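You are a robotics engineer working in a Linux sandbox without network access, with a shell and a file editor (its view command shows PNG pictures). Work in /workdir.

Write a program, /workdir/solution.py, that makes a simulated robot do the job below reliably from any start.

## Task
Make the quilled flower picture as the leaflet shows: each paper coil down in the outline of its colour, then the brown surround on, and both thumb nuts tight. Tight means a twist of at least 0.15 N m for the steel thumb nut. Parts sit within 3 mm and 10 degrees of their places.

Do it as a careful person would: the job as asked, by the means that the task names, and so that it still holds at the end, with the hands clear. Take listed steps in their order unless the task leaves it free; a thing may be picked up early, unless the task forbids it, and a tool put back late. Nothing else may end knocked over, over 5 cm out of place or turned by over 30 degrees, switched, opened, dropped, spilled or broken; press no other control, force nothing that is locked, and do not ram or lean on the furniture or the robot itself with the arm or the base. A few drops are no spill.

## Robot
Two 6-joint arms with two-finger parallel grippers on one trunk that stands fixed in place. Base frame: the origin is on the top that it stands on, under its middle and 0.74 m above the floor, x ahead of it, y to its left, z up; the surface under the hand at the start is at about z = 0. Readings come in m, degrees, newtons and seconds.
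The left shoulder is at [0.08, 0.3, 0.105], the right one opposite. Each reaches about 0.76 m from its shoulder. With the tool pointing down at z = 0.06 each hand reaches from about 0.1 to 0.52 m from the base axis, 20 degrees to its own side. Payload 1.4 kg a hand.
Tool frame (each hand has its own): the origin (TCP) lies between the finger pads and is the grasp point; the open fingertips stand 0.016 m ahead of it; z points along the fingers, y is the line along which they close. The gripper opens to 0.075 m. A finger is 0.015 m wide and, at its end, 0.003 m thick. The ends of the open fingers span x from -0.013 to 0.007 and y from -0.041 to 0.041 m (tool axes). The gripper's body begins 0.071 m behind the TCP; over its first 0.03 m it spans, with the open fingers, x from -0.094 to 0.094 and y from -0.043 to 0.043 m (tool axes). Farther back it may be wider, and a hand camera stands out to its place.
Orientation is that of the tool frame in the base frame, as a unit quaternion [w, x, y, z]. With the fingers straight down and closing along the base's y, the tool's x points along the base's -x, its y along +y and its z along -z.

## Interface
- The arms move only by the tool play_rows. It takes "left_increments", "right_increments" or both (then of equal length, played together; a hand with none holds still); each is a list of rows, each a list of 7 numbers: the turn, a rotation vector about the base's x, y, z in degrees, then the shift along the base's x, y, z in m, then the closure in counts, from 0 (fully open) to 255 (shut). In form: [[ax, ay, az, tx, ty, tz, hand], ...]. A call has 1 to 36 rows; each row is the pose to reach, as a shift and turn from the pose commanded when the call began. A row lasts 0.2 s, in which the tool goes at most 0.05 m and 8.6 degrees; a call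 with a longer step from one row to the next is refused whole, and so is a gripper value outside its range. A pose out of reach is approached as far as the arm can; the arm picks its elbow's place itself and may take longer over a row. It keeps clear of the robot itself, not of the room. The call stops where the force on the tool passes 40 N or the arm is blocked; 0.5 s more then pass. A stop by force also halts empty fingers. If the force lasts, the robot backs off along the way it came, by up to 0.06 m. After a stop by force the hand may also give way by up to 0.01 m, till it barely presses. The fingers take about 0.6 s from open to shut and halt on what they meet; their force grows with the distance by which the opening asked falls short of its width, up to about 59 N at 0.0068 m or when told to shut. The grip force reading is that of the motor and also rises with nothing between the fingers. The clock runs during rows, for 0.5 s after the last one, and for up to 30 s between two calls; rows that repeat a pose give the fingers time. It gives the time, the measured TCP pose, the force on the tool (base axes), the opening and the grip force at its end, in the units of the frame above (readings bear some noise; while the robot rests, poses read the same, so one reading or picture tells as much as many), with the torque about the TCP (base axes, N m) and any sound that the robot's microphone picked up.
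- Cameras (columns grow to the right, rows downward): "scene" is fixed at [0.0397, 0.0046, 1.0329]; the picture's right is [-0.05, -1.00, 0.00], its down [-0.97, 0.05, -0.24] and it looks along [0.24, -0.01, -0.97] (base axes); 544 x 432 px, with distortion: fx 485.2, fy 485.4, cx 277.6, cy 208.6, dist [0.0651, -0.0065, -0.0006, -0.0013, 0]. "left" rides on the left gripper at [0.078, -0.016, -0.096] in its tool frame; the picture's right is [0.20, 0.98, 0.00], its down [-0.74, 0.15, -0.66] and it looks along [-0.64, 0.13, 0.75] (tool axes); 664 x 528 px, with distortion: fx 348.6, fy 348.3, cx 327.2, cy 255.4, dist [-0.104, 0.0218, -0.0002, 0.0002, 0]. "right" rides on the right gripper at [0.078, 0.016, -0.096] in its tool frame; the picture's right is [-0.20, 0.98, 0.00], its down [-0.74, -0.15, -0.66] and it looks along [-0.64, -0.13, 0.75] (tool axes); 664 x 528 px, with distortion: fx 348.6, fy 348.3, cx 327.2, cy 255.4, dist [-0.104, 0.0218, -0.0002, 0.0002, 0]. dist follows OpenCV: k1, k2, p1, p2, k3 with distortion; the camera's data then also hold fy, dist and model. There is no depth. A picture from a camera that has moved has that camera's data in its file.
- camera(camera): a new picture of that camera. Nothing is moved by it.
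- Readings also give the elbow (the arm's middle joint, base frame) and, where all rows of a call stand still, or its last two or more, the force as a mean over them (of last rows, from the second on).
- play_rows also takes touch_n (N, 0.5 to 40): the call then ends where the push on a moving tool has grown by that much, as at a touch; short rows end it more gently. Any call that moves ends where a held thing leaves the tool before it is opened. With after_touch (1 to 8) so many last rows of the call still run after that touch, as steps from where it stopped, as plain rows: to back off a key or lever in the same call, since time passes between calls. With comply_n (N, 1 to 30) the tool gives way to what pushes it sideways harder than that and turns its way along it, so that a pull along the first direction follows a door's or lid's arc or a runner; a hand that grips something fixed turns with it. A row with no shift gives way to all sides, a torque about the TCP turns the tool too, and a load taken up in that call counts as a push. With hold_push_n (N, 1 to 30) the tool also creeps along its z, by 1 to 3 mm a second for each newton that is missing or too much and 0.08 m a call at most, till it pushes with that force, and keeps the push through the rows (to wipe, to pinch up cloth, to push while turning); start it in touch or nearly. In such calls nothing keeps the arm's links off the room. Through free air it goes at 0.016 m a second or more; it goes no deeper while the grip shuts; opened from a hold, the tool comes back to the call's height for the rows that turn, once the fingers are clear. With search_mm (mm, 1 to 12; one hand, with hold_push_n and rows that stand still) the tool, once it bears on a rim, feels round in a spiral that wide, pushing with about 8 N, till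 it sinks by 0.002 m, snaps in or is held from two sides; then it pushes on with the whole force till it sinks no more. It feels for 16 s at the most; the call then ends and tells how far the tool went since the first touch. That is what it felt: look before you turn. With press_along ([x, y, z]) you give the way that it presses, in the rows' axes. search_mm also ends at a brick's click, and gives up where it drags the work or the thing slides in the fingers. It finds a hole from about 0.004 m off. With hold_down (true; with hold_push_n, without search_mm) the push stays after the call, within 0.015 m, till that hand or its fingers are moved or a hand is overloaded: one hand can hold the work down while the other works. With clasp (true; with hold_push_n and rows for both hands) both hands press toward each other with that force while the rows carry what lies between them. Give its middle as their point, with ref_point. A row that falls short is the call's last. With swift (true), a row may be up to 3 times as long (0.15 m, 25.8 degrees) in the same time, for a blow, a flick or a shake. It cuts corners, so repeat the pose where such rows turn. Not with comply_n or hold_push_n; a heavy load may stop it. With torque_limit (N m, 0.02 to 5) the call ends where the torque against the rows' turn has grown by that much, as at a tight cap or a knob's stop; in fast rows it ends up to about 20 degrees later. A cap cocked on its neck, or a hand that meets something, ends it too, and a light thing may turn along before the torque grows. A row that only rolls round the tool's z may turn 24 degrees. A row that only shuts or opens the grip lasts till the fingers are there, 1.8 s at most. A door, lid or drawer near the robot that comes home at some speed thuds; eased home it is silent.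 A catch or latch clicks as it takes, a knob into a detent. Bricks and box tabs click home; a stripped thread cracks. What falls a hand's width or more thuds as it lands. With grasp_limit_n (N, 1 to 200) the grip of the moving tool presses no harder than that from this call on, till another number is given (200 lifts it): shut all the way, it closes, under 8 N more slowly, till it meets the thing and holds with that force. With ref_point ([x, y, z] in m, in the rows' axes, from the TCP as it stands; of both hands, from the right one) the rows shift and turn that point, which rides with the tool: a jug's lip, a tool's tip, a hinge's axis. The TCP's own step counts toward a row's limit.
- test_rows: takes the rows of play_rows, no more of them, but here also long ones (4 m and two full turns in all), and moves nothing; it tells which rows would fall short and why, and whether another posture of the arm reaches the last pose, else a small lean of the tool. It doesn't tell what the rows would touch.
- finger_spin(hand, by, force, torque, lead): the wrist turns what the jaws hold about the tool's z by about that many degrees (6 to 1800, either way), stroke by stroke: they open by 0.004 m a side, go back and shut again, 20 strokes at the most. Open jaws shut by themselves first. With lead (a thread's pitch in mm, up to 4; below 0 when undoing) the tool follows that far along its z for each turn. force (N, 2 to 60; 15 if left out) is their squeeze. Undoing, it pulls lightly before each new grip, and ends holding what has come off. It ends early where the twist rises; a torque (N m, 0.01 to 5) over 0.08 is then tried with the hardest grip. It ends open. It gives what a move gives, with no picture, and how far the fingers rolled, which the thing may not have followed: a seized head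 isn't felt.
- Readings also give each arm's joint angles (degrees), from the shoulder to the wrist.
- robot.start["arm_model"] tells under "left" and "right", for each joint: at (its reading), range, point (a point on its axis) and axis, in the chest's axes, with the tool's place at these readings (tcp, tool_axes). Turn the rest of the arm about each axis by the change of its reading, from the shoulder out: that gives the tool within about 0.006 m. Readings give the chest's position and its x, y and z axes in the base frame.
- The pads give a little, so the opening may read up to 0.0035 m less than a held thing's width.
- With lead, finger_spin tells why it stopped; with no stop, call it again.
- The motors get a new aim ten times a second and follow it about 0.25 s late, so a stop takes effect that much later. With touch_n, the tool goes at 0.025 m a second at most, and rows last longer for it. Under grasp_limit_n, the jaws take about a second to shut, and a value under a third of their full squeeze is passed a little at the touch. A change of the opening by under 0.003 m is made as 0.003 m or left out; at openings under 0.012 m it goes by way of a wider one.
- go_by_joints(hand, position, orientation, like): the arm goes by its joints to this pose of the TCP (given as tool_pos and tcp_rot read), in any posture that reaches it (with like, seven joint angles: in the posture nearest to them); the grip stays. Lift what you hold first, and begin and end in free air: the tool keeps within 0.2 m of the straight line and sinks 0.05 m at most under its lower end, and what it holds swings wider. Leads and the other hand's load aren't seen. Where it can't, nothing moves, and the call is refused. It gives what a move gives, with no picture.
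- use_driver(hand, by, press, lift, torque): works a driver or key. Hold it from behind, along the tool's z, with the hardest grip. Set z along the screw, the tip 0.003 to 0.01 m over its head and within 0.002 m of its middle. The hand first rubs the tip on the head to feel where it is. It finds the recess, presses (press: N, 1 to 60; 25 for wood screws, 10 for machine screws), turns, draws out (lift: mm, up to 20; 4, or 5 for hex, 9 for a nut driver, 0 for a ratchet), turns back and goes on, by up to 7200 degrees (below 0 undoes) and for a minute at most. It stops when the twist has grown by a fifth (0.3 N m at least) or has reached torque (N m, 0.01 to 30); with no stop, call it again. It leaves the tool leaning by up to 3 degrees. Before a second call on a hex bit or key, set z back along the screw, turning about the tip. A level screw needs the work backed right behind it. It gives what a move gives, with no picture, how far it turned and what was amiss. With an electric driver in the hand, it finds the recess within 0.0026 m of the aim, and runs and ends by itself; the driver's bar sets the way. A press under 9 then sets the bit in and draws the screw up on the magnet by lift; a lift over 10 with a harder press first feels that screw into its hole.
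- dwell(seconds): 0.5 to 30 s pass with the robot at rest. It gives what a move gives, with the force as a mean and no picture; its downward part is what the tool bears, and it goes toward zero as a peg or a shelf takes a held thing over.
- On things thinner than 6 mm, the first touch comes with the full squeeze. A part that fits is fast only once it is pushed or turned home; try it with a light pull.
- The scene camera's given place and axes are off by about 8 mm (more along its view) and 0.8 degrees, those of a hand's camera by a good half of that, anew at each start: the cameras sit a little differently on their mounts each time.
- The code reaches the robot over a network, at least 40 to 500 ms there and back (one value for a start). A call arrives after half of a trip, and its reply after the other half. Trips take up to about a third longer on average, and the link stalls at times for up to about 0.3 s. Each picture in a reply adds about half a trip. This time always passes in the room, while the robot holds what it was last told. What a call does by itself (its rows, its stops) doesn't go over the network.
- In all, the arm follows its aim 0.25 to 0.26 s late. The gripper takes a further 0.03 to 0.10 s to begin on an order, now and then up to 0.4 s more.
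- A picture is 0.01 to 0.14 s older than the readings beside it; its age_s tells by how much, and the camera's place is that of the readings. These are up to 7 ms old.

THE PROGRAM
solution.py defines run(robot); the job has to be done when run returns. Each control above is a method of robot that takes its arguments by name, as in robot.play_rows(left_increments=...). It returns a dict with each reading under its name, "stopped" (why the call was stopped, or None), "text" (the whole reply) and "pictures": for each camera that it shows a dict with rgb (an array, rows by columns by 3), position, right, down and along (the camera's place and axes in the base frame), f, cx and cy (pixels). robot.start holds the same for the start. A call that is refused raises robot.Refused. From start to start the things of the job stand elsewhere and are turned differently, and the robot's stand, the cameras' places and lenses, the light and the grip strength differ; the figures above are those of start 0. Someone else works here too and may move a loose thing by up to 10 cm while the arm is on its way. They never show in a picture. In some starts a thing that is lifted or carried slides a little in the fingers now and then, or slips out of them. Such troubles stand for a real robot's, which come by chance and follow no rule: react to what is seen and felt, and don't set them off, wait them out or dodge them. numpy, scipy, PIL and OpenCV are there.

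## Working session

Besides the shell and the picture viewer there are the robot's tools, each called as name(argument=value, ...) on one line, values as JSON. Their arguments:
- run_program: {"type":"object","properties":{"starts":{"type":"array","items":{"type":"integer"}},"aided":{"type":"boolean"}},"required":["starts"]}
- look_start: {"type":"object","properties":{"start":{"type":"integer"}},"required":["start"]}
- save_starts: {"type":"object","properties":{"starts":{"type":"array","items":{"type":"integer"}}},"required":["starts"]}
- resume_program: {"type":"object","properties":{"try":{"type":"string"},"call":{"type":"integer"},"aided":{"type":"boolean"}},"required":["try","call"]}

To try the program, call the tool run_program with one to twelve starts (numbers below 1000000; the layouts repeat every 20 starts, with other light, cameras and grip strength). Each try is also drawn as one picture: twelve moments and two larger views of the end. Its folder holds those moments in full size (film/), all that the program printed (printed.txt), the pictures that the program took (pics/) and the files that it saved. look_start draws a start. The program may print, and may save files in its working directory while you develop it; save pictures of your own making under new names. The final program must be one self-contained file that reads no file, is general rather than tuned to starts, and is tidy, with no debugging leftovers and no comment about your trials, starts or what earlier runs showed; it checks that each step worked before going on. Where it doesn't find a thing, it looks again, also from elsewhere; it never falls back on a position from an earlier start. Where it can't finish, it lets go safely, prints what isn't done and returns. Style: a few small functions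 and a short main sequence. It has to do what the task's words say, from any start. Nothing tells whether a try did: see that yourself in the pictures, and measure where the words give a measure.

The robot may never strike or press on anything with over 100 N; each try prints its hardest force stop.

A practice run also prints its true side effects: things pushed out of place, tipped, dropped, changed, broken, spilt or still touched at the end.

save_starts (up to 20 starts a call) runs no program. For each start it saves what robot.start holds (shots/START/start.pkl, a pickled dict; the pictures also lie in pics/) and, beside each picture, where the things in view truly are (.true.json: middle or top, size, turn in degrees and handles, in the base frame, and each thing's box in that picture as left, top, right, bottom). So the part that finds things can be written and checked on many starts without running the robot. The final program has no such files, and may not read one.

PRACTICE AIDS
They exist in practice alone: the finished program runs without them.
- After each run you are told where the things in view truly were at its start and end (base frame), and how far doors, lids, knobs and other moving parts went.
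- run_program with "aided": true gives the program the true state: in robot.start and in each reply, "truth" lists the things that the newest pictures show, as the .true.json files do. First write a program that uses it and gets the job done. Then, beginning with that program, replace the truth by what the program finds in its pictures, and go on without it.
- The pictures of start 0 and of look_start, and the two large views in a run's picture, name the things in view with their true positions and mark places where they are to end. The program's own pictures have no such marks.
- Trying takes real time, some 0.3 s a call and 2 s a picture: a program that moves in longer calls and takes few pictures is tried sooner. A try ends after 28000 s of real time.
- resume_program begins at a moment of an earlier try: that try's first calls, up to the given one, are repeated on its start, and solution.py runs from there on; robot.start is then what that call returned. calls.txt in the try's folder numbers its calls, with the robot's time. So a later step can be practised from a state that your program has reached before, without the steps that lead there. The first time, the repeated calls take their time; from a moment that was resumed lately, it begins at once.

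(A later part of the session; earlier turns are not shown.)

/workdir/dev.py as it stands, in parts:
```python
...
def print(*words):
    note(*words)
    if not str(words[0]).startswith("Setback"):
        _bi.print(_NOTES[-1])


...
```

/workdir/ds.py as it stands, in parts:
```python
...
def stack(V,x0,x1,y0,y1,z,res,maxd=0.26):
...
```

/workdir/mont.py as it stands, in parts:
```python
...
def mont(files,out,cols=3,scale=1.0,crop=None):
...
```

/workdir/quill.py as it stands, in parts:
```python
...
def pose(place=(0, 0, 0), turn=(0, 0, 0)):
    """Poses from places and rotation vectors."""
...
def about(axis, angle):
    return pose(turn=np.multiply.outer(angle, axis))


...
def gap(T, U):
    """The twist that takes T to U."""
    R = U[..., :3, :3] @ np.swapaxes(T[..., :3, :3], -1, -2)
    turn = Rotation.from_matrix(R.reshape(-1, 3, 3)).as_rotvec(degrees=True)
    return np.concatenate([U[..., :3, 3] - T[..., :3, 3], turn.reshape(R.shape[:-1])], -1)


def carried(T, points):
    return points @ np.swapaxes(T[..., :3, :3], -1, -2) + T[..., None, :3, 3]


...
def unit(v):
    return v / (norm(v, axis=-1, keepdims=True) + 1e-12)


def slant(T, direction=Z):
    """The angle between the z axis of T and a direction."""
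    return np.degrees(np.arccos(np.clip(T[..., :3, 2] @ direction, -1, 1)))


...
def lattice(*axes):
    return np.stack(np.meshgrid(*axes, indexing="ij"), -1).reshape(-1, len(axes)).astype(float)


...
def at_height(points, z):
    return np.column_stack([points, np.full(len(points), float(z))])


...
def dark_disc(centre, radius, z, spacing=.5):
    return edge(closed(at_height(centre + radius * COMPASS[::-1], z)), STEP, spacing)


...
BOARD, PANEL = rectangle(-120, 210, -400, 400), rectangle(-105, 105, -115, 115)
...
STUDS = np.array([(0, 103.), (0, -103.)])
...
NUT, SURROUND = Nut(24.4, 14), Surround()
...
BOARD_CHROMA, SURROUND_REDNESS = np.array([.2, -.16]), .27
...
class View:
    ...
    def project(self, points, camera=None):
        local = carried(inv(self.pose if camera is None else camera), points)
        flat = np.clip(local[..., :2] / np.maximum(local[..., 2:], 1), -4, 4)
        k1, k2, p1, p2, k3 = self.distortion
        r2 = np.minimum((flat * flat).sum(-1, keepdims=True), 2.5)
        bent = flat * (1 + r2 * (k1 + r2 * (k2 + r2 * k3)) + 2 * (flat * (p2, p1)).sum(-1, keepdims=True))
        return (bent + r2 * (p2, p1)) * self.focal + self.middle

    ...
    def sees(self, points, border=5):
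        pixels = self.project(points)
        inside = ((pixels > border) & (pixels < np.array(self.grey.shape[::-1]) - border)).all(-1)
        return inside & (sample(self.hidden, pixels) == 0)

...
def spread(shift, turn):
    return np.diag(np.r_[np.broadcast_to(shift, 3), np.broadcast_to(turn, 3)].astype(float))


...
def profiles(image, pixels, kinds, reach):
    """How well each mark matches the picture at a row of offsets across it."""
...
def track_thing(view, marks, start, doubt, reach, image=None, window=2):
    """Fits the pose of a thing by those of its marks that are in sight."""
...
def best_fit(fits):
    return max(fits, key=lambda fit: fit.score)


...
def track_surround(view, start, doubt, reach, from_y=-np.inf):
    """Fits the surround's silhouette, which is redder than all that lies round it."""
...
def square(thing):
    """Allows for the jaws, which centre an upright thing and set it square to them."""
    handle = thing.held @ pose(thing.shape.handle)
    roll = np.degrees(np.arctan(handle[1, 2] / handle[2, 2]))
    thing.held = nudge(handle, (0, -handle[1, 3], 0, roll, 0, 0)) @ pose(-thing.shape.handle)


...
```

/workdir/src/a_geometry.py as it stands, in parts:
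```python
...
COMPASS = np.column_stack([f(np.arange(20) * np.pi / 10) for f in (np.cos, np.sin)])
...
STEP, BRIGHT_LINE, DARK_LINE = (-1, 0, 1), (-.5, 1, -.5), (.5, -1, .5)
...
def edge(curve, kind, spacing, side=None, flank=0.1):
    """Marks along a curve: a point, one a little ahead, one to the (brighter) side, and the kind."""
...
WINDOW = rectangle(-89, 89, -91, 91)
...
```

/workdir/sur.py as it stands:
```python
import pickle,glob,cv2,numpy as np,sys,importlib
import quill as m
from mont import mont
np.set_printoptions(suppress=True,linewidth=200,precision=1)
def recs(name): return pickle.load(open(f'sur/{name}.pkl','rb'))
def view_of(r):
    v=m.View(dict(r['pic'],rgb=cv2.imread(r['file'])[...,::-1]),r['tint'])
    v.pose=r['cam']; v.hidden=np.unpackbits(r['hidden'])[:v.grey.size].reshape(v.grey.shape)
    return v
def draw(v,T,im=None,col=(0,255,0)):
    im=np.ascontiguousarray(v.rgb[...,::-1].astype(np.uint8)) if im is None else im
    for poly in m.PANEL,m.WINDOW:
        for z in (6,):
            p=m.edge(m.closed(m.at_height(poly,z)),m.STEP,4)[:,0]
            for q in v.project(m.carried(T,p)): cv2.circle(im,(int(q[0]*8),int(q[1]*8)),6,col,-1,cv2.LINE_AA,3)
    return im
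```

```bash
cd /workdir; cat t62.py; cat mont.py; cat show.py
```

```text
import pickle,sys,re,numpy as np
folder,a,b=sys.argv[1],int(sys.argv[2]),int(sys.argv[3])
L=pickle.load(open(folder+'/log.pkl','rb'))
notes={}
for l in open(folder+'/notes.txt'):
    i=int(l[1:l.index(']')]); notes.setdefault(i,[]).append(re.sub(r'\s+',' ',l[l.index(']')+1:]).strip())
pan=None
for i,(n,k,r) in enumerate(L):
    if not isinstance(r,dict): continue
    for t in r.get('truth',[]):
        if t['name']=='picture panel' and n in('camera','start'): pan=t
    if a<=i<=b and n=='camera':
        s=[t for t in r['truth'] if 'surround' in t['name']]
        tr=''
        if s:
            s=s[0]; c=np.round((np.array(s['centre'])-pan['centre'])*1000).astype(int)
            tr=f"T {c[0]},{c[1]},{round(s['centre'][2]*1000)} yaw {s['yaw']-pan['yaw']:.0f} tilt {s['tilt']} foot {round(s['foot_top_z'][0]*1000)}"
        print(i,tr,'|',' ; '.join(x[:75] for x in notes.get(i,[])))
import sys,cv2,numpy as np,glob
def mont(files,out,cols=3,scale=1.0,crop=None):
    ims=[]
    for f in files:
        im=cv2.imread(f) if isinstance(f,str) else f.copy()
        if crop: im=im[crop[1]:crop[3],crop[0]:crop[2]]
        im=cv2.resize(im,None,fx=scale,fy=scale,interpolation=cv2.INTER_CUBIC if scale>1 else cv2.INTER_AREA)
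        if isinstance(f,str): cv2.putText(im,f.split('/')[-1][:-4],(5,im.shape[0]-8),0,0.6,(0,0,255),2)
        ims.append(im)
    h=max(i.shape[0] for i in ims); w=max(i.shape[1] for i in ims)
    ims=[cv2.copyMakeBorder(i,0,h-i.shape[0],0,w-i.shape[1],0) for i in ims]
    while len(ims)%cols: ims.append(np.zeros_like(ims[0]))
    cv2.imwrite(out,np.vstack([np.hstack(ims[i:i+cols]) for i in range(0,len(ims),cols)]))
if __name__=='__main__':
    mont(sys.argv[4:],sys.argv[1],int(sys.argv[2]),float(sys.argv[3]))
import sys
from replay import *
from mont import mont
def pics(folder,ids,cols=3,scale=.8,crop=None,out='v/a.png'):
    r=Replay(folder); ims=[]
    for i in ids:
        j=max(k for k in r.files if k<=i); im=cv2.imread(r.files[j])
        if crop: im=im[crop[1]:crop[3],crop[0]:crop[2]].copy()
        cv2.putText(im,str(j),(5,im.shape[0]-6),0,.5,(0,0,255),1); ims.append(im)
    mont(ims,out,cols,scale)
if __name__=='__main__':
    a=sys.argv
    pics(a[1],[int(x) for x in a[2].split(',')],int(a[3]) if len(a)>3 else 3,float(a[4]) if len(a)>4 else .8,[int(x) for x in a[5].split(',')] if len(a)>5 else None)
```

```bash
cd /workdir; cat > t65.py <<'E'
from sur import *
ims=[]
for name,idx in (('019_start9',(2,4,8,20)),('019_start7',(3,6)),('019_start17',(3,10)),('019_start10',(4,))):
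    R=recs(name)
    for k in idx:
        r=R[k]; v=view_of(r); im=draw(v,r['res']); cv2.putText(im,f"{name} {r['i']} {r['kind']}",(5,520),0,.6,(0,0,255),2); ims.append(im)
mont(ims,'v/a.png',3,.8)
E
python t65.py
```

```text
(no output)
```

View /workdir/v/a.png

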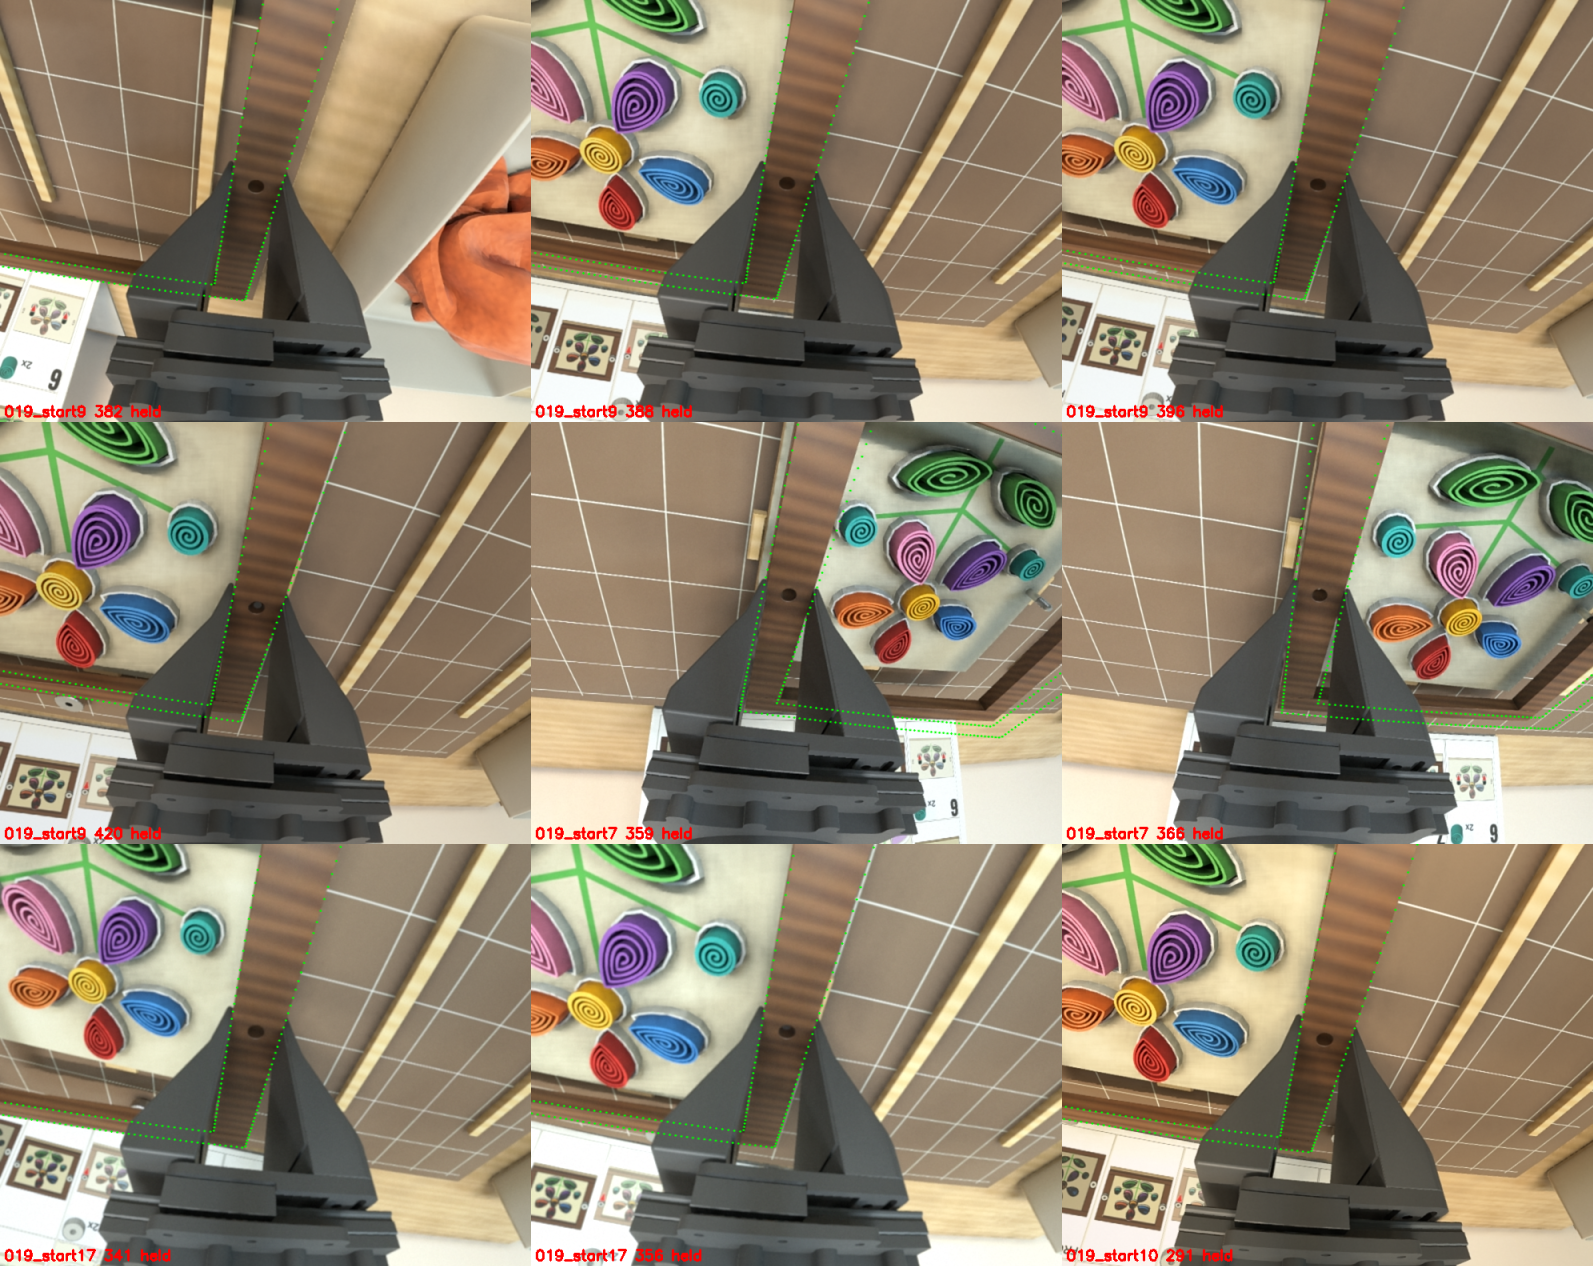

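```bash
cd /workdir; cat > t66.py <<'E'
from sur import *
from quill import *
import time
def swivel(T, point, turn):
    turns = T[:3, :3] * turn
    return np.block([[np.zeros((3, 3)), np.radians(np.cross(T[:3, :3] @ point, turns, axis=0))], [np.zeros((3, 3)), turns]])
def fit_bar2(view, was, depth=1.):
    top = SURROUND.handle + 6 * Z
    hole = track_thing(view, dark_disc(STUDS[0], 3.8, 6), was, spread((1.5, .7, 0), 0), 5)
    start = hole.pose if hole.score > .7 else was
    doubt = swivel(start, top, (2, 2, 1))
    doubt[:3, 0] = depth * unit(carried(start, top[None])[0] - view.pose[:3, 3])
    fit = track_surround(view, start, doubt, 2)
    n=1
    if fit.found.mean() < TH:
        starts = start @ pose(top) @ pose(turn=lattice(*[np.arange(-6, 7, 2)] * 2, [0])) @ pose(-top)
        fit = best_fit([fit] + [track_surround(view, T, doubt, 2) for T in starts]); n=2
    fit = track_surround(view, fit.pose, doubt, 1)
    return fit,hole.score,n
TH=.75
def errors(r,held):
    T=r['tool']@held; t=r['truth']; p=r['tpanel']
    c=(np.array(t['centre'])-p['centre'])*1000; c[2]=t['centre'][2]*1000
    c=about(Z,-(p['yaw']+90))[:3,:3]@c
    z=carried(T,np.vstack([at_height(PANEL,s) for s in(-6,6)]))[:,2]
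    return np.r_[T[:3,3]-c, z.min()-1000*t['foot_top_z'][0], z.max()-1000*t['foot_top_z'][1], slant(T)-t['tilt']]
if __name__=='__main__':
  names=[f[4:-4] for f in sorted(glob.glob('sur/*.pkl'))] if len(sys.argv)<2 else sys.argv[1:]
  for name in names:
    prev=None; old=[];new=[];fo=[]; t0=time.time()
    for r in recs(name):
        if r['kind']!='held': prev=None; continue
        if r['truth'] is None: continue
        v=view_of(r); f,hs,n=fit_bar2(v,r['was'] if prev is None else prev); prev=f.pose
        old.append(errors(r,r['res'])); new.append(errors(r,f.pose)); fo.append((f.found.mean(),f.score,n))
        if len(sys.argv)>1: print(r['i'],old[-1],new[-1],round(hs,2),round(f.found.mean(),2),round(f.score,2),n, gap(r['was'],f.pose)[3:])
    if old: print(name,len(old),'old',np.sqrt(np.mean(np.square(old),0)),'new',np.sqrt(np.mean(np.square(new),0)),np.mean(new,0),np.mean(fo,0).round(2).tolist(),round((time.time()-t0)/len(old),2))
E
python t66.py
```

```text
015_start3 36 old [1.9 0.5 1.3 0.4 2.3 0.6] new [2.  0.5 1.9 1.7 4.3 1.1] [-1.7  0.4  1.2 -0.2  2.6  0.6] [0.77, 0.84, 1.42] 0.19
015_start5 74 old [1.9 0.4 0.8 0.7 1.3 0.4] new [1.2 0.6 1.3 2.3 1.2 0.6] [-0.3  0.5 -0.7 -1.7  0.4  0.4] [0.79, 0.79, 1.38] 0.18
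017_start12 30 old [1.5 0.4 0.6 0.7 0.8 0.3] new [1.1 0.5 1.1 2.3 1.6 0.8] [ 0.   0.4 -0.4 -1.8  1.   0.7] [0.77, 0.77, 1.4] 0.18
017_start8 57 old [ 6.8  4.   9.3 18.5  2.4  5.2] new [0.9 5.  1.5 3.4 2.9 0.9] [-0.  -3.5  0.2  1.2 -0.9 -0.3] [0.79, 0.71, 1.26] 0.14
019_start10 14 old [0.9 0.4 0.3 0.3 0.3 0.3] new [1.1 0.5 1.4 2.7 0.7 0.4] [-0.4  0.4 -0.9 -1.9  0.5  0.3] [0.81, 0.84, 1.14] 0.1
019_start11 18 old [1.3 0.4 0.4 0.2 0.4 0.3] new [0.8 0.4 0.8 1.7 1.3 0.5] [-0.4  0.3 -0.3 -1.1  0.6  0.2] [0.76, 0.75, 1.33] 0.17
019_start14 11 old [1.3 0.4 0.3 0.4 0.4 0.3] new [1.2 0.5 1.3 2.1 1.6 0.6] [-0.7  0.3 -0.3 -1.3  1.1  0.4] [0.91, 0.82, 1.09] 0.08
019_start15 11 old [0.8 0.3 0.2 0.5 0.3 0.4] new [0.7 0.4 0.8 2.4 0.9 0.7] [-0.5  0.3 -0.7 -2.2  0.6  0.6] [0.79, 0.78, 1.27] 0.15
019_start16 28 old [1.3 0.5 0.8 0.6 1.4 0.5] new [0.9 0.7 2.1 3.6 1.2 0.7] [ 0.1  0.7 -1.6 -3.3 -0.   0.6] [0.8, 0.75, 1.18] 0.11
019_start17 114 old [4.  0.5 2.2 4.6 3.8 1.3] new [1.5 0.7 1.3 1.3 2.2 0.5] [-1.   0.6  0.  -0.3  0.4  0.2] [0.78, 0.79, 1.46] 0.2
019_start18 22 old [1.  0.4 0.2 0.3 0.5 0.4] new [0.8 0.9 1.9 3.6 1.  0.7] [-0.1  0.8 -1.6 -3.3  0.4  0.5] [0.8, 0.73, 1.55] 0.23
019_start19 38 old [1.2 0.5 0.5 0.4 0.6 0.4] new [1.1 0.6 1.1 2.3 1.2 0.6] [-0.5  0.5 -0.3 -1.6  0.7  0.5] [0.82, 0.82, 1.26] 0.13
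019_start2 16 old [1.1 0.6 0.4 0.3 0.4 0.3] new [0.8 0.7 1.  2.5 1.1 0.6] [-0.5  0.6 -0.9 -2.2  0.8  0.4] [0.81, 0.79, 1.12] 0.09
019_start7 124 old [5.9 0.9 7.6 8.3 7.4 1.1] new [1.6 0.5 1.5 2.  1.2 0.4] [-0.9 -0.1  0.1 -0.2  0.4  0.1] [0.76, 0.72, 1.44] 0.22
019_start9 208 old [2.7 0.6 3.3 3.8 9.2 2.4] new [1.7 0.7 1.6 1.5 2.2 0.6] [-1.   0.6  0.1 -0.3  0.4  0.2] [0.8, 0.79, 1.33] 0.15
```

```bash
cd /workdir; cat > t67.py <<'E'
from t66 import *
for name in sys.argv[1:]:
    rows=[]
    for r in recs(name):
        if r['kind']!='held' or r['truth'] is None: continue
        v=view_of(r); f,hs,n=fit_bar2(v,r['was'])
        H=pose(SURROUND.handle)
        d=gap(np.eye(4),inv(r['res']@H)@f.pose@H)
        print(name,r['i'],'old',errors(r,r['res']),'new',errors(r,f.pose),'d',d,round(f.found.mean(),2),round(f.score,2),n,np.sqrt(np.diag(f.covariance))[3:].round(2).tolist())
E
python t67.py 019_start15 019_start18 019_start10 | cut -c1-220
```

```text
019_start15 415 old [-0.5  0.5  0.2  0.6 -0.1  0. ] new [ 0.3  0.8 -0.2 -0.  -0.5 -0.1] d [ 0.6  0.3 -0.3  0.1 -0.2  0.1] 0.81 0.78 2 [0.05, 0.06, 0.03]
019_start15 418 old [-0.2  0.1  0.1 -0.2  0.4  0.1] new [-0.6  0.  -0.6 -1.7  0.6 -0.2] d [ 0.   0.   0.1  0.4 -0.9 -0.3] 0.78 0.82 1 [0.07, 0.09, 0.03]
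019_start15 421 old [-1.   0.3 -0.3 -0.6  0.1  0.6] new [-0.7  0.4 -0.5 -2.1  1.1  0.9] d [ 0.6  0.1 -0.8 -0.3 -0.3 -0.2] 0.79 0.81 1 [0.05, 0.07, 0.03]
019_start15 423 old [-1.1 -0.  -0.1 -0.5  0.3  0.6] new [-0.7  0.1 -0.4 -2.1  1.2  0.9] d [ 0.7  0.1 -0.9 -0.3 -0.3 -0.2] 0.8 0.77 1 [0.05, 0.06, 0.03]
019_start15 425 old [-1.  -0.1 -0.  -0.5  0.5  0.6] new [-0.7  0.1 -0.4 -2.1  1.3  0.9] d [ 0.7  0.1 -0.9 -0.3 -0.3 -0.2] 0.85 0.8 1 [0.05, 0.07, 0.03]
019_start15 427 old [-1.2 -0.1 -0.2 -0.2 -0.1 -0.1] new [-1.1  0.  -0.4 -1.9  1.1  0.2] d [ 0.6  0.1 -0.7 -0.2 -0.5 -0.2] 0.8 0.78 1 [0.06, 0.08, 0.03]
019_start15 429 old [-0.4 -0.2 -0.1 -0.5  0.3  0.6] new [-0.2 -0.1 -1.3 -3.3  0.7  0.7] d [ 0.8  0.2 -0.9  0.1 -1.1 -0.3] 0.77 0.78 1 [0.07, 0.08, 0.03]
019_start15 431 old [-0.6 -0.2 -0.1 -0.6  0.3  0.7] new [-0.4 -0.  -1.1 -3.2  1.   0.8] d [ 0.8  0.2 -0.9  0.  -1.1 -0.4] 0.76 0.77 1 [0.07, 0.08, 0.03]
019_start15 433 old [-1.1  0.3  0.1 -0.8 -0.   0.4] new [-1.1  0.4 -0.8 -2.5 -0.1  0.8] d [ 0.6  0.1 -0.6  0.1 -0.9 -0.3] 0.77 0.7 1 [0.07, 0.09, 0.03]
019_start15 435 old [-0.5 -0.2  0.1 -0.2 -0.5  0.2] new [-0.4 -0.  -1.  -2.8 -0.3  0.8] d [ 0.7  0.2 -0.8  0.2 -0.9 -0.3] 0.79 0.68 1 [0.07, 0.08, 0.03]
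019_start15 437 old [-0.9  0.5 -0.6  0.  -0.2  0.2] new [-0.8  0.8 -1.2 -2.   0.5  0.7] d [ 0.1  0.2  0.3  0.5 -0.5  0. ] 0.73 0.84 2 [0.06, 0.08, 0.03]
019_start18 352 old [-0.4  0.7  0.6  0.1  0.1 -0. ] new [ 0.1  1.  -0.1 -1.1 -0.  -0.1] d [ 0.5  0.4 -0.4  0.1 -0.4  0. ] 0.85 0.77 2 [0.05, 0.07, 0.03]
019_start18 355 old [-0.3  0.6 -0.2 -0.6  0.2 -0.3] new [-0.1  0.7 -1.1 -2.9  0.6 -0.3] d [ 0.7  0.2 -0.8  0.1 -0.8 -0.3] 0.88 0.85 1 [0.06, 0.08, 0.03]
019_start18 358 old [-0.8  0.  -0.3  0.1  0.3 -0.3] new [-0.5  0.2 -0.9 -2.2  1.4  0.1] d [ 0.9  0.2 -1.1 -0.3 -0.6 -0.3] 0.84 0.79 1 [0.06, 0.07, 0.03]
019_start18 360 old [-1.  -0.  -0.3  0.1  0.4 -0.3] new [-0.6  0.2 -0.8 -2.2  1.5  0.1] d [ 0.9  0.2 -1.1 -0.3 -0.6 -0.3] 0.82 0.8 1 [0.05, 0.07, 0.03]
019_start18 362 old [-1.  -0.1 -0.2  0.1  0.4 -0.3] new [-0.5  0.1 -1.  -2.4  1.4  0.1] d [ 1.   0.2 -1.2 -0.3 -0.6 -0.3] 0.84 0.77 1 [0.05, 0.07, 0.03]
019_start18 364 old [-0.8  0.1  0.3 -0.2  0.7 -0.3] new [-0.3  0.4 -0.3 -2.3  1.7  0.1] d [ 1.   0.2 -1.3 -0.4 -0.4 -0.3] 0.76 0.78 1 [0.05, 0.07, 0.03]
019_start18 366 old [-0.8  0.7 -0.4 -0.4  0.5  0.5] new [-1.   0.8 -2.  -3.8  0.8  0.5] d [ 0.7  0.2 -0.7  0.5 -1.5 -0.5] 0.78 0.72 1 [0.08, 0.09, 0.03]
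019_start18 368 old [-1.1  0.6  0.2 -0.1  0.5  0.5] new [ 0.1  1.2 -1.2 -3.2  0.7  0.9] d [ 1.6  0.6 -2.  -0.3 -0.8 -0.2] 0.86 0.75 2 [0.05, 0.07, 0.03]
019_start18 370 old [-0.6  0.6 -0.1 -0.5  0.3  0.6] new [-0.6  0.7 -1.5 -3.2  0.3  0.6] d [ 0.8  0.2 -0.9  0.3 -1.3 -0.5] 0.74 0.73 1 [0.07, 0.09, 0.03]
019_start18 372 old [-0.6  0.5 -0.1 -0.4  0.3  0.6] new [-1.   0.6 -1.6 -3.1 -0.1  0.4] d [ 0.5  0.1 -0.4  0.6 -1.5 -0.5] 0.77 0.71 1 [0.07, 0.09, 0.03]
019_start18 374 old [-0.7  0.5 -0.  -0.4  0.3  0.6] new [ 0.8  1.1 -1.5 -3.3  0.3  0.9] d [ 1.8  0.6 -1.9 -0.2 -0.8 -0.2] 0.87 0.76 2 [0.05, 0.07, 0.03]
019_start18 376 old [-1.   0.3  0.4 -0.1  0.8 -0.3] new [-1.   0.5 -0.8 -2.9  1.2  0.3] d [ 0.8  0.2 -0.9  0.2 -1.1 -0.4] 0.78 0.71 1 [0.07, 0.09, 0.03]
019_start18 378 old [-1.   0.3  0.2 -0.3  0.7 -0.3] new [ 0.2  1.  -1.3 -3.7  1.   0.2] d [ 1.6  0.7 -2.  -0.2 -0.8 -0.2] 0.92 0.71 2 [0.05, 0.07, 0.03]
019_start18 380 old [-0.7  0.2  0.1 -0.5  0.6  0.2] new [ 0.6  0.9 -1.6 -4.2  1.   1.1] d [ 1.7  0.7 -2.1 -0.2 -0.9 -0.3] 0.88 0.73 2 [0.05, 0.07, 0.03]
019_start18 382 old [-0.7  0.2  0.  -0.4  0.4 -0.4] new [ 0.5  0.9 -1.9 -4.   0.2  0.5] d [ 1.7  0.7 -2.  -0.  -0.9 -0.3] 0.71 0.65 2 [0.05, 0.06, 0.02]
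019_start18 384 old [-1.2  0.3 -0.3  0.1  0.3  0.2] new [ 0.1  1.  -2.2 -3.7  0.2  1.1] d [ 1.8  0.7 -2.1 -0.1 -0.9 -0.3] 0.8 0.7 2 [0.05, 0.07, 0.03]
019_start18 386 old [-1.2  0.3  0.  -0.5  0.6  0.2] new [ 0.2  1.  -1.9 -4.4  0.6  1.1] d [ 1.9  0.7 -2.3 -0.2 -0.9 -0.3] 0.88 0.69 2 [0.05, 0.07, 0.03]
019_start18 388 old [-1.3  0.2  0.   0.1 -0.1  0.3] new [-0.1  0.9 -1.9 -3.5 -0.3  1.2] d [ 1.7  0.7 -2.  -0.1 -0.9 -0.3] 0.72 0.68 2 [0.05, 0.06, 0.02]
019_start18 390 old [-1.1  0.3  0.   0.3 -0.2  0.3] new [-0.6  0.7 -2.1 -3.4 -0.9  0.9] d [ 1.2  0.4 -1.4  0.4 -1.2 -0.4] 0.68 0.68 2 [0.07, 0.08, 0.03]
019_start18 392 old [-1.   0.3 -0.   0.1 -0.2 -0.6] new [ 0.1  0.9 -1.9 -1.8 -2.  -0.6] d [ 1.6  0.7 -1.9 -0.  -0.8 -0.3] 0.83 0.69 2 [0.05, 0.06, 0.03]
019_start18 394 old [-1.1  0.4  0.3  0.6  0.1  0.3] new [ 0.1  1.1 -1.7 -2.  -1.4  0.6] d [ 1.7  0.7 -2.1 -0.  -0.9 -0.3] 0.81 0.66 2 [0.05, 0.06, 0.02]
019_start18 396 old [-1.7  0.5 -0.2  0.   0.7  0.3] new [ 1.6  1.5 -4.2 -6.6 -0.7  1.4] d [ 3.6  1.  -4.5 -0.3 -1.6 -0.2] 0.66 0.79 2 [0.05, 0.08, 0.03]
019_start10 285 old [-0.9  0.8  0.2 -0.1 -0.6  0. ] new [-0.9  0.9  0.2 -0.6 -0.1  0.1] d [ 0.1  0.  -0.1 -0.1 -0.2 -0.1] 0.82 0.81 1 [0.04, 0.06, 0.02]
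019_start10 288 old [-0.6  0.4 -0.7  0.2 -0.6 -0.5] new [-0.6  0.4 -1.  -0.9 -0.1 -0.5] d [ 0.3  0.1 -0.3  0.  -0.5 -0.1] 0.85 0.87 1 [0.05, 0.06, 0.02]
019_start10 291 old [-1.1  0.6 -0.1 -0.2 -0.  -0.1] new [-1.2  0.6 -0.3 -1.8  1.2  0.1] d [ 0.3  0.  -0.2 -0.1 -0.7 -0.2] 0.8 0.84 1 [0.06, 0.07, 0.02]
019_start10 293 old [-0.4  0.3  0.2  0.1  0.3 -0.1] new [-0.4  0.3  0.1 -1.5  1.7  0.2] d [ 0.4  0.  -0.4 -0.2 -0.6 -0.2] 0.79 0.85 1 [0.05, 0.06, 0.02]
019_start10 295 old [-0.5  0.6 -0.3  0.1  0.2  0.1] new [ 1.5  1.  -2.5 -4.3  0.2  0.7] d [ 2.5  0.5 -3.  -0.4 -1.1 -0.2] 0.91 0.89 1 [0.04, 0.06, 0.03]
019_start10 297 old [-0.9 -0.2 -0.4 -0.1  0.2  0.1] new [-1.  -0.1 -0.4 -0.7  0.8  0.3] d [ 0.3  0.  -0.4 -0.2 -0.6 -0.2] 0.81 0.84 1 [0.05, 0.06, 0.02]
019_start10 299 old [ 0.2  0.  -0.5 -0.2  0.2 -0.3] new [ 1.5  0.4 -2.7 -4.9  0.5  0.3] d [ 2.5  0.5 -3.  -0.5 -1.1 -0.6] 0.8 0.87 1 [0.05, 0.06, 0.03]
019_start10 301 old [-0.5 -0.1 -0.  -0.7 -0.4 -0.2] new [ 0.8  0.3 -2.4 -5.7 -0.   0.4] d [ 2.5  0.5 -3.  -0.4 -1.1 -0.7] 0.82 0.88 1 [0.05, 0.06, 0.03]
019_start10 303 old [-0.9 -0.1 -0.2  0.1  0.5 -0.2] new [ 0.3  0.2 -2.2 -3.8  0.4  0.1] d [ 2.1  0.4 -2.5 -0.3 -0.9 -0.5] 0.74 0.89 1 [0.05, 0.07, 0.03]
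019_start10 305 old [-1.3  0.4  0.2  0.2  0.1  0.3] new [-1.1  0.5 -0.1 -0.4  0.3  0.5] d [ 0.5  0.1 -0.5 -0.2 -0.4 -0.2] 0.88 0.79 1 [0.05, 0.06, 0.02]
019_start10 307 old [-1.2  0.1  0.2  0.2  0.3  0.4] new [-1.   0.2 -0.1 -0.  -0.1  0.4] d [ 0.5  0.1 -0.5 -0.1 -0.5 -0.2] 0.79 0.77 1 [0.05, 0.06, 0.02]
019_start10 309 old [-1.2  0.1  0.3  0.3  0.3  0.4] new [-1.1  0.2 -0.  -0.1  0.   0.4] d [ 0.5  0.1 -0.5 -0.1 -0.5 -0.2] 0.82 0.78 1 [0.05, 0.06, 0.02]
019_start10 311 old [-0.7  0.3 -0.5  0.2 -0.2  0.1] new [ 0.1  0.5 -1.4 -2.7  1.   0.9] d [ 1.3  0.2 -1.6 -0.4 -0.7 -0.3] 0.86 0.8 1 [0.05, 0.06, 0.03]
019_start10 313 old [-1.7  0.6 -0.1 -0.3  0.1  0.1] new [-1.9  0.7  0.9  0.6  1.1  0.1] d [-0.8  0.1  1.1  0.1  0.   0.3] 0.67 0.82 2 [0.04, 0.05, 0.02]
```

```bash
cd /workdir; for d in runs/019_* runs/017_start12 runs/015_start3 runs/015_start5; do echo -n "$d: "; grep -E "^\[[0-9]+\] (left|right) \[" $d/notes.txt | tail -1 | cut -c1-80; grep -E "off 37.0" $d/notes.txt | tail -3 | cut -c1-110; done
```

```text
runs/019_start10: [276] left [ -0.  103.   12.7   0.    0.    0. ]
[313]    off 37.0 [-0.5 -0.2  1. ] [-0.5 -0.2  0.8] [0.3, 0.6, 0.8]
runs/019_start11: [359] left [ -0.  103.   12.7   0.    0.    0. ]
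[395]    off 37.0 [-0.7 -0.6  8.7] [-3.2 -0.6  9.1] [3.0, -0.9, 18.3]
[403]    off 37.0 [-0.2 -0.   1.8] [-0.7 -0.   3.3] [0.2, 0.6, 0.7]
runs/019_start14: [346] left [ -0.  103.   12.7   0.    0.    0. ]
[376]    off 37.0 [ 0.4 -0.2  0. ] [ 0.5 -0.2 -0.3] [-3.0, 0.8, -1.3]
runs/019_start15: [406] left [ -0.  103.   12.7   0.    0.    0. ]
[437]    off 37.0 [-0.1 -0.4  0.5] [-0.2 -0.4  0.4] [1.0, 0.7, 0.1]
runs/019_start16: [300] left [ -0.  103.   12.7   0.    0.    0. ]
[344]    off 37.0 [-0.9 -0.4  3.5] [ 1.5 -0.4  7.2] [-1.1, 2.3, 4.2]
[354]    off 37.0 [-1.4 -0.4  3.5] [-0.4 -0.3  6.8] [1.3, 0.0, 3.7]
[364]    off 37.0 [ 0.6 -0.   1.6] [ 1.6 -0.   1.7] [0.1, -0.3, -0.1]
runs/019_start17: [447] left [ -0.  103.   12.7   0.    0.    0. ]
[440]    off 37.0 [-0.8  0.4  8.5] [-2.3  0.5  8.7] [3.8, -1.7, 16.6]
[570]    off 37.0 [-2.4 -0.2  3.3] [-5.8 -0.2  4.8] [-1.5, 0.1, 3.0]
[580]    off 37.0 [-2.4 -0.   1.5] [-3.   0.   2.7] [1.1, -0.8, 2.5]
runs/019_start18: [343] left [ -0.  103.   12.7   0.    0.    0. ]
[382]    off 37.0 [ 0.1 -0.6  8.6] [-0.4 -0.6  9.4] [4.4, -0.4, 19.9]
[388]    off 37.0 [ 0.4 -0.6  8.7] [ 0.1 -0.6  9.4] [3.9, -0.4, 18.8]
[396]    off 37.0 [-0.9 -0.3  2.4] [-2.1 -0.3  3.2] [-0.3, -0.3, 1.5]
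runs/019_start19: [363] left [ -0.  103.   12.7   0.    0.    0. ]
[432]    off 37.0 [ 0.6 -0.5  8.6] [ 0.1 -0.5 10. ] [4.5, -2.1, 14.6]
[442]    off 37.0 [-0.7 -0.5  8.6] [-0.8 -0.5  9.8] [4.6, -1.1, 16.4]
[448]    off 37.0 [ 0.1 -0.4  2.3] [-0.2 -0.4  3. ] [0.9, 0.9, 0.0]
runs/019_start2: [403] left [ -0.  103.   12.7   0.    0.    0. ]
[444]    off 37.0 [-0.3 -0.3  1.7] [ 0.3 -0.3  1.6] [0.2, 0.2, -0.1]
runs/019_start7: [623] left [ -0.  103.   12.7   0.    0.    0. ]
[601]    off 37.0 [-0.4  0.2 15.7] [-0.6  0.2 13.5] [7.0, -0.2, 35.8]
[611]    off 37.0 [-2.3 -0.2 15.7] [-3.3 -0.1 13.4] [5.6, -0.1, 29.9]
[662]    off 37.0 [ 0.  -0.2 -0.2] [ 0.3 -0.2 -1.5] [4.7, 1.2, 7.3]
runs/019_start9: [880] left [ -0.  103.   12.7   0.    0.    0. ]
[933]    off 37.0 [-1.  -0.6  8.4] [-3.6 -0.6  9.9] [2.8, -1.4, 21.9]
[943]    off 37.0 [ 1.1 -0.6  8.4] [-1.6 -0.5 10.1] [4.1, -0.8, 20.7]
[953]    off 37.0 [-0.1 -0.1  0.9] [ 1.1 -0.1  1.9] [0.6, -1.0, 0.5]
runs/017_start12: [322] left [ -0.  103.   12.7   0.    0.    0. ]
runs/015_start3: [354] left [ -0.  103.   12.7   0.    0.    0. ]
runs/015_start5: [435] left [ -0.  103.   12.7   0.    0.    0. ]
```

```bash
cd /workdir; cat > t68.py <<'E'
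from t66 import *
ims=[]
for name,i in (('019_start18',360),('019_start18',380),('019_start10',295),('019_start10',311),('019_start7',359),('019_start15',431)):
    r=[r for r in recs(name) if r['i']==i][0]; v=view_of(r); T=r['res']
    c=v.project(carried(T,at_height(STUDS[:1],6)))[0]; S=10; x0,y0=int(c[0])-25,int(c[1])-20
    im=cv2.resize(np.clip(v.rgb[y0:y0+40,x0:x0+50,::-1]*1.8,0,255).astype(np.uint8),None,fx=S,fy=S,interpolation=cv2.INTER_CUBIC)
    for q in v.project(carried(T,at_height(STUDS[0]+3.8*COMPASS,6))): cv2.circle(im,(int((q[0]-x0+.5)*S),int((q[1]-y0+.5)*S)),2,(0,255,0),-1)
    ims.append(im)
mont(ims,'v/a.png',3,1)
E
python t68.py
```

```text
(no output)
```

View /workdir/v/a.png

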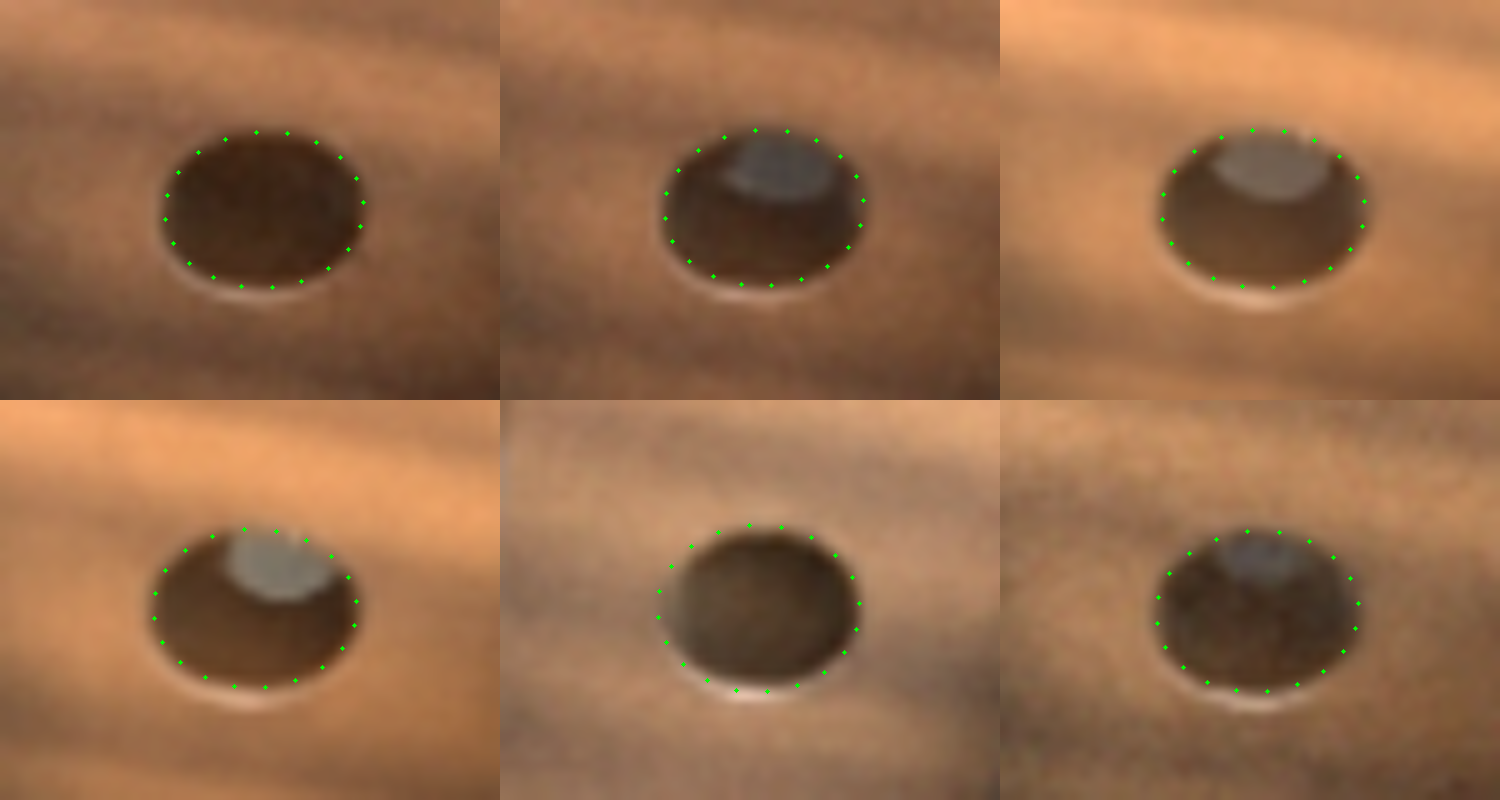

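```bash
cd /workdir; cat > t69.py <<'E'
from t66 import *
import t66
from functools import cached_property
def marks_for(view,start,inset):
    eye, marks = (inv(start) @ view.pose)[:2, 3], []
    for polygon in PANEL-inset*np.sign(PANEL), (WINDOW+inset*np.sign(WINDOW))[::-1]:
        for a, b in zip(polygon, np.roll(polygon, -1, 0)):
            wall_shows = np.linalg.det([b - a, eye - a]) < 0
            marks += [edge(at_height([a, b], (inset-6) if wall_shows else 6-inset), STEP, 3, flank=.5)]
    return marks
good=['019_start10','019_start11','019_start14','019_start15','019_start16','019_start18','019_start19','019_start2','017_start12']
names=['out -y','out +x','out +y','out -x','in +y','in +x','in -y','in -x']
for g in 1,1.6,2.2:
  print('gamma',g)
  for name in good:
    acc={k:[] for k in names}
    for r in [r for r in recs(name) if r['kind']=='held'][1:5]:
        v=view_of(r); T=r['res']
        rgb=(v.rgb+8); lin=100*(rgb/100)**g/g
        red=cv2.GaussianBlur(lin[...,0]-np.exp(g*(SURROUND_REDNESS+v.tint[0]))*lin[...,1],(0,0),1).astype(np.float32)/50
        for k,mk in zip(names,marks_for(v,T,0)):
            mk=mk[v.sees(carried(T,mk[:,0]))]
            if len(mk)<4: continue
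            px=np.stack([v.project(carried(T,mk[:,i])) for i in range(3)])
            n,off,match,st=profiles(red,px,mk[:,3],5)
            p=match.mean(0); j=np.clip(p.argmax(),1,len(p)-2)
            acc[k].append((off[j]+(p[j+1]-p[j-1])/(4*(2*p[j]-p[j-1]-p[j+1])),p[j]))
    print(name,' '.join(f"{k}: {np.mean(a,0)[0]:5.2f} ({np.mean(a,0)[1]:.2f})" for k,a in acc.items() if a))
E
python t69.py
```

```text
gamma 1
019_start10 out +x: -1.07 (0.70) out +y:  0.22 (0.34) in +y:  0.74 (0.95) in +x:  1.54 (0.35)
019_start11 out +x: -1.24 (0.77) out +y:  0.17 (0.24) in +y:  0.04 (0.90) in +x:  1.87 (0.38)
019_start14 out +x: -0.34 (0.47) out +y: -0.04 (0.23) in +y:  0.54 (0.92) in +x:  1.09 (0.33)
019_start15 out +x: -0.45 (0.53) out +y: -0.13 (0.22) in +y:  1.04 (0.86) in +x:  1.15 (0.32)
019_start16 out +x: -0.27 (0.48) out +y:  0.16 (0.31) in +y:  0.76 (0.82) in +x:  0.91 (0.32)
019_start18 out +x: -5.50 (0.55) out +y:  0.05 (0.22) in +y:  1.26 (0.74) in +x:  1.26 (0.30)
019_start19 out +x: -3.29 (0.54) out +y: -0.05 (0.24) in +y:  0.45 (0.80) in +x:  1.21 (0.30)
019_start2 out +x: -2.64 (0.71) out +y:  0.07 (0.25) in +y:  0.78 (0.91) in +x:  1.41 (0.31)
017_start12 out +x: -3.62 (0.51) out +y:  0.10 (0.25) in +y: -0.05 (0.83) in +x:  1.18 (0.29)
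gamma 1.6
019_start10 out +x: -1.38 (1.23) out +y:  0.21 (0.45) in +y:  0.59 (1.57) in +x:  1.46 (0.44)
019_start11 out +x: -1.56 (1.40) out +y:  0.11 (0.29) in +y: -0.13 (1.44) in +x:  1.73 (0.48)
019_start14 out +x: -0.38 (0.75) out +y: -0.08 (0.28) in +y:  0.36 (1.50) in +x:  0.92 (0.40)
019_start15 out +x: -0.52 (0.87) out +y: -0.17 (0.27) in +y:  0.81 (1.40) in +x:  0.73 (0.40)
019_start16 out +x: -0.33 (0.77) out +y:  0.16 (0.39) in +y:  0.59 (1.26) in +x:  0.70 (0.39)
019_start18 out +x: -6.58 (0.98) out +y:  0.01 (0.25) in +y:  0.91 (1.16) in +x:  1.15 (0.35)
019_start19 out +x: -3.70 (1.01) out +y: -0.09 (0.29) in +y:  0.29 (1.19) in +x:  1.10 (0.34)
019_start2 out +x: -3.12 (1.31) out +y:  0.02 (0.32) in +y:  0.59 (1.49) in +x:  1.29 (0.37)
017_start12 out +x: -4.03 (0.88) out +y:  0.12 (0.29) in +y: -0.14 (1.21) in +x:  1.05 (0.32)
gamma 2.2
019_start10 out +x: -1.79 (2.23) out +y:  0.19 (0.62) in +y:  0.45 (2.62) in +x:  1.38 (0.57)
019_start11 out +x: -1.77 (2.59) out +y:  0.05 (0.36) in +y: -0.28 (2.33) in +x:  1.61 (0.63)
019_start14 out +x: -0.41 (1.25) out +y: -0.11 (0.33) in +y:  0.22 (2.47) in +x: -0.57 (0.51)
019_start15 out +x: -1.89 (1.39) out +y: -0.22 (0.33) in +y:  0.60 (2.32) in +x: -0.39 (0.56)
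019_start16 out +x: -0.39 (1.29) out +y:  0.16 (0.51) in +y:  0.43 (1.97) in +x:  0.45 (0.51)
019_start18 out +x: -7.28 (1.76) out +y: -0.03 (0.30) in +y:  0.63 (1.86) in +x: -1.70 (0.44)
019_start19 out +x: -3.95 (1.87) out +y: -0.14 (0.35) in +y:  0.15 (1.80) in +x: -0.08 (0.42)
019_start2 out +x: -3.39 (2.48) out +y: -0.03 (0.40) in +y:  0.44 (2.47) in +x: -2.45 (0.52)
017_start12 out +x: -4.27 (1.52) out +y:  0.14 (0.35) in +y: -0.23 (1.80) in +x: -1.26 (0.37)
```

```bash
cd /workdir; for d in runs/019_*; do echo -n "${d:9}: "; awk '/ off 56.5/{printf "A"} / off 49.0/{printf "B"} / off 37.0/{printf "C"} /\] left \[/{printf " |"} /Setback.*surround/{printf "!"}' $d/notes.txt; echo; done; for d in runs/019_*; do grep -B3 -E "off 56.5" $d/notes.txt | grep -E "off" | head -2 | cut -c1-100; done
```

```text
start10:  |ABC
start11:  |ABCC
start14:  |ABC
start15:  |ABC
start16:  |ABCCCC
start17:  |ABBBBBBCCCCCC |AAAAABBBBBBCC
start18:  |ABCCC
start19:  |ABBBBCCCC
start2:  |ABC
start7:  |AAAABBBBBB! |ABCCCCCC |! |ABCCC |ABC
start9:  |AABCCCCCC |AABCCCCCC |ABBBCCCCCC |! |! |ABBBCCCCCC |ABCCCCC
[293]    off 64.5 [ 0.   0.3 -0.2] [ 0.   0.3 -0.2] [-0.5, -0.1, 0.3]
[295]    off 56.5 [-0.7 -0.2 -1.2] [-0.7 -0.2 -1.2] [1.5, -1.2, -0.3]
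[377]    off 64.5 [-0.1  0.9 -0.9] [-0.1  0.9 -0.9] [1.2, -0.3, -0.7]
[379]    off 56.5 [-0.7  0.1  0.1] [-0.7  0.1  0.1] [-4.8, 0.3, -2.6]
[366]    off 64.5 [ 0.7  1.  -0.5] [ 0.7  1.  -0.5] [-0.1, 1.3, -1.3]
[368]    off 56.5 [ 0.2 -0.2  0.1] [ 0.2 -0.2  0.1] [0.6, -1.0, 0.0]
[427]    off 64.5 [ 0.5  0.  -0.6] [ 0.5  0.  -0.6] [-2.2, 0.6, -2.7]
[429]    off 56.5 [-0.4 -0.   0.2] [-0.4 -0.   0.2] [0.0, -0.4, 0.7]
[316]    off 64.5 [ 0.1  0.5 -0.3] [ 0.1  0.5 -0.3] [-2.6, 1.6, -1.8]
[318]    off 56.5 [-1.  -0.2 -0.4] [-1.  -0.2 -0.4] [1.1, -0.6, -0.4]
[350]    off 64.5 [0.3 0.1 0.2] [0.3 0.1 0.2] [-2.1, 2.6, -1.5]
[352]    off 56.5 [-1.2 -0.1 -0.6] [-1.2 -0.1 -0.6] [2.6, -1.1, -0.5]
[364]    off 64.5 [ 0.   0.3 -0.7] [ 0.   0.3 -0.7] [-0.1, 0.1, -1.7]
[366]    off 56.5 [-0.2 -0.1  0.2] [-0.2 -0.1  0.2] [-0.4, -0.3, 0.2]
[382]    off 64.5 [ 0.2  0.8 -0.4] [ 0.2  0.8 -0.4] [-2.4, 1.1, -1.2]
[384]    off 56.5 [-1.5 -0.1 -0.2] [-1.5 -0.1 -0.2] [3.6, -3.0, -0.2]
[424]    off 64.5 [ 0.5  0.7 -1.1] [ 0.5  0.7 -1.1] [2.9, -0.8, -1.0]
[426]    off 56.5 [-1.3 -0.2  0.5] [-1.3 -0.2  0.5] [-0.2, 0.0, 0.3]
[368]    off 64.5 [-1.2 -0.9  5.1] [-1.2 -0.9  5.1] [3.5, 1.9, 18.3]
[370]    off 56.5 [-1.4 -1.1 14.9] [-1.4 -1.1 14.9] [5.5, 1.4, 28.9]
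[394]    off 64.5 [ 0.1  1.2 -0.8] [ 0.1  1.2 -0.8] [1.0, 0.7, 1.3]
[396]    off 56.5 [1.4 1.3 8.2] [1.4 1.3 8.2] [3.1, 2.1, 22.1]
```

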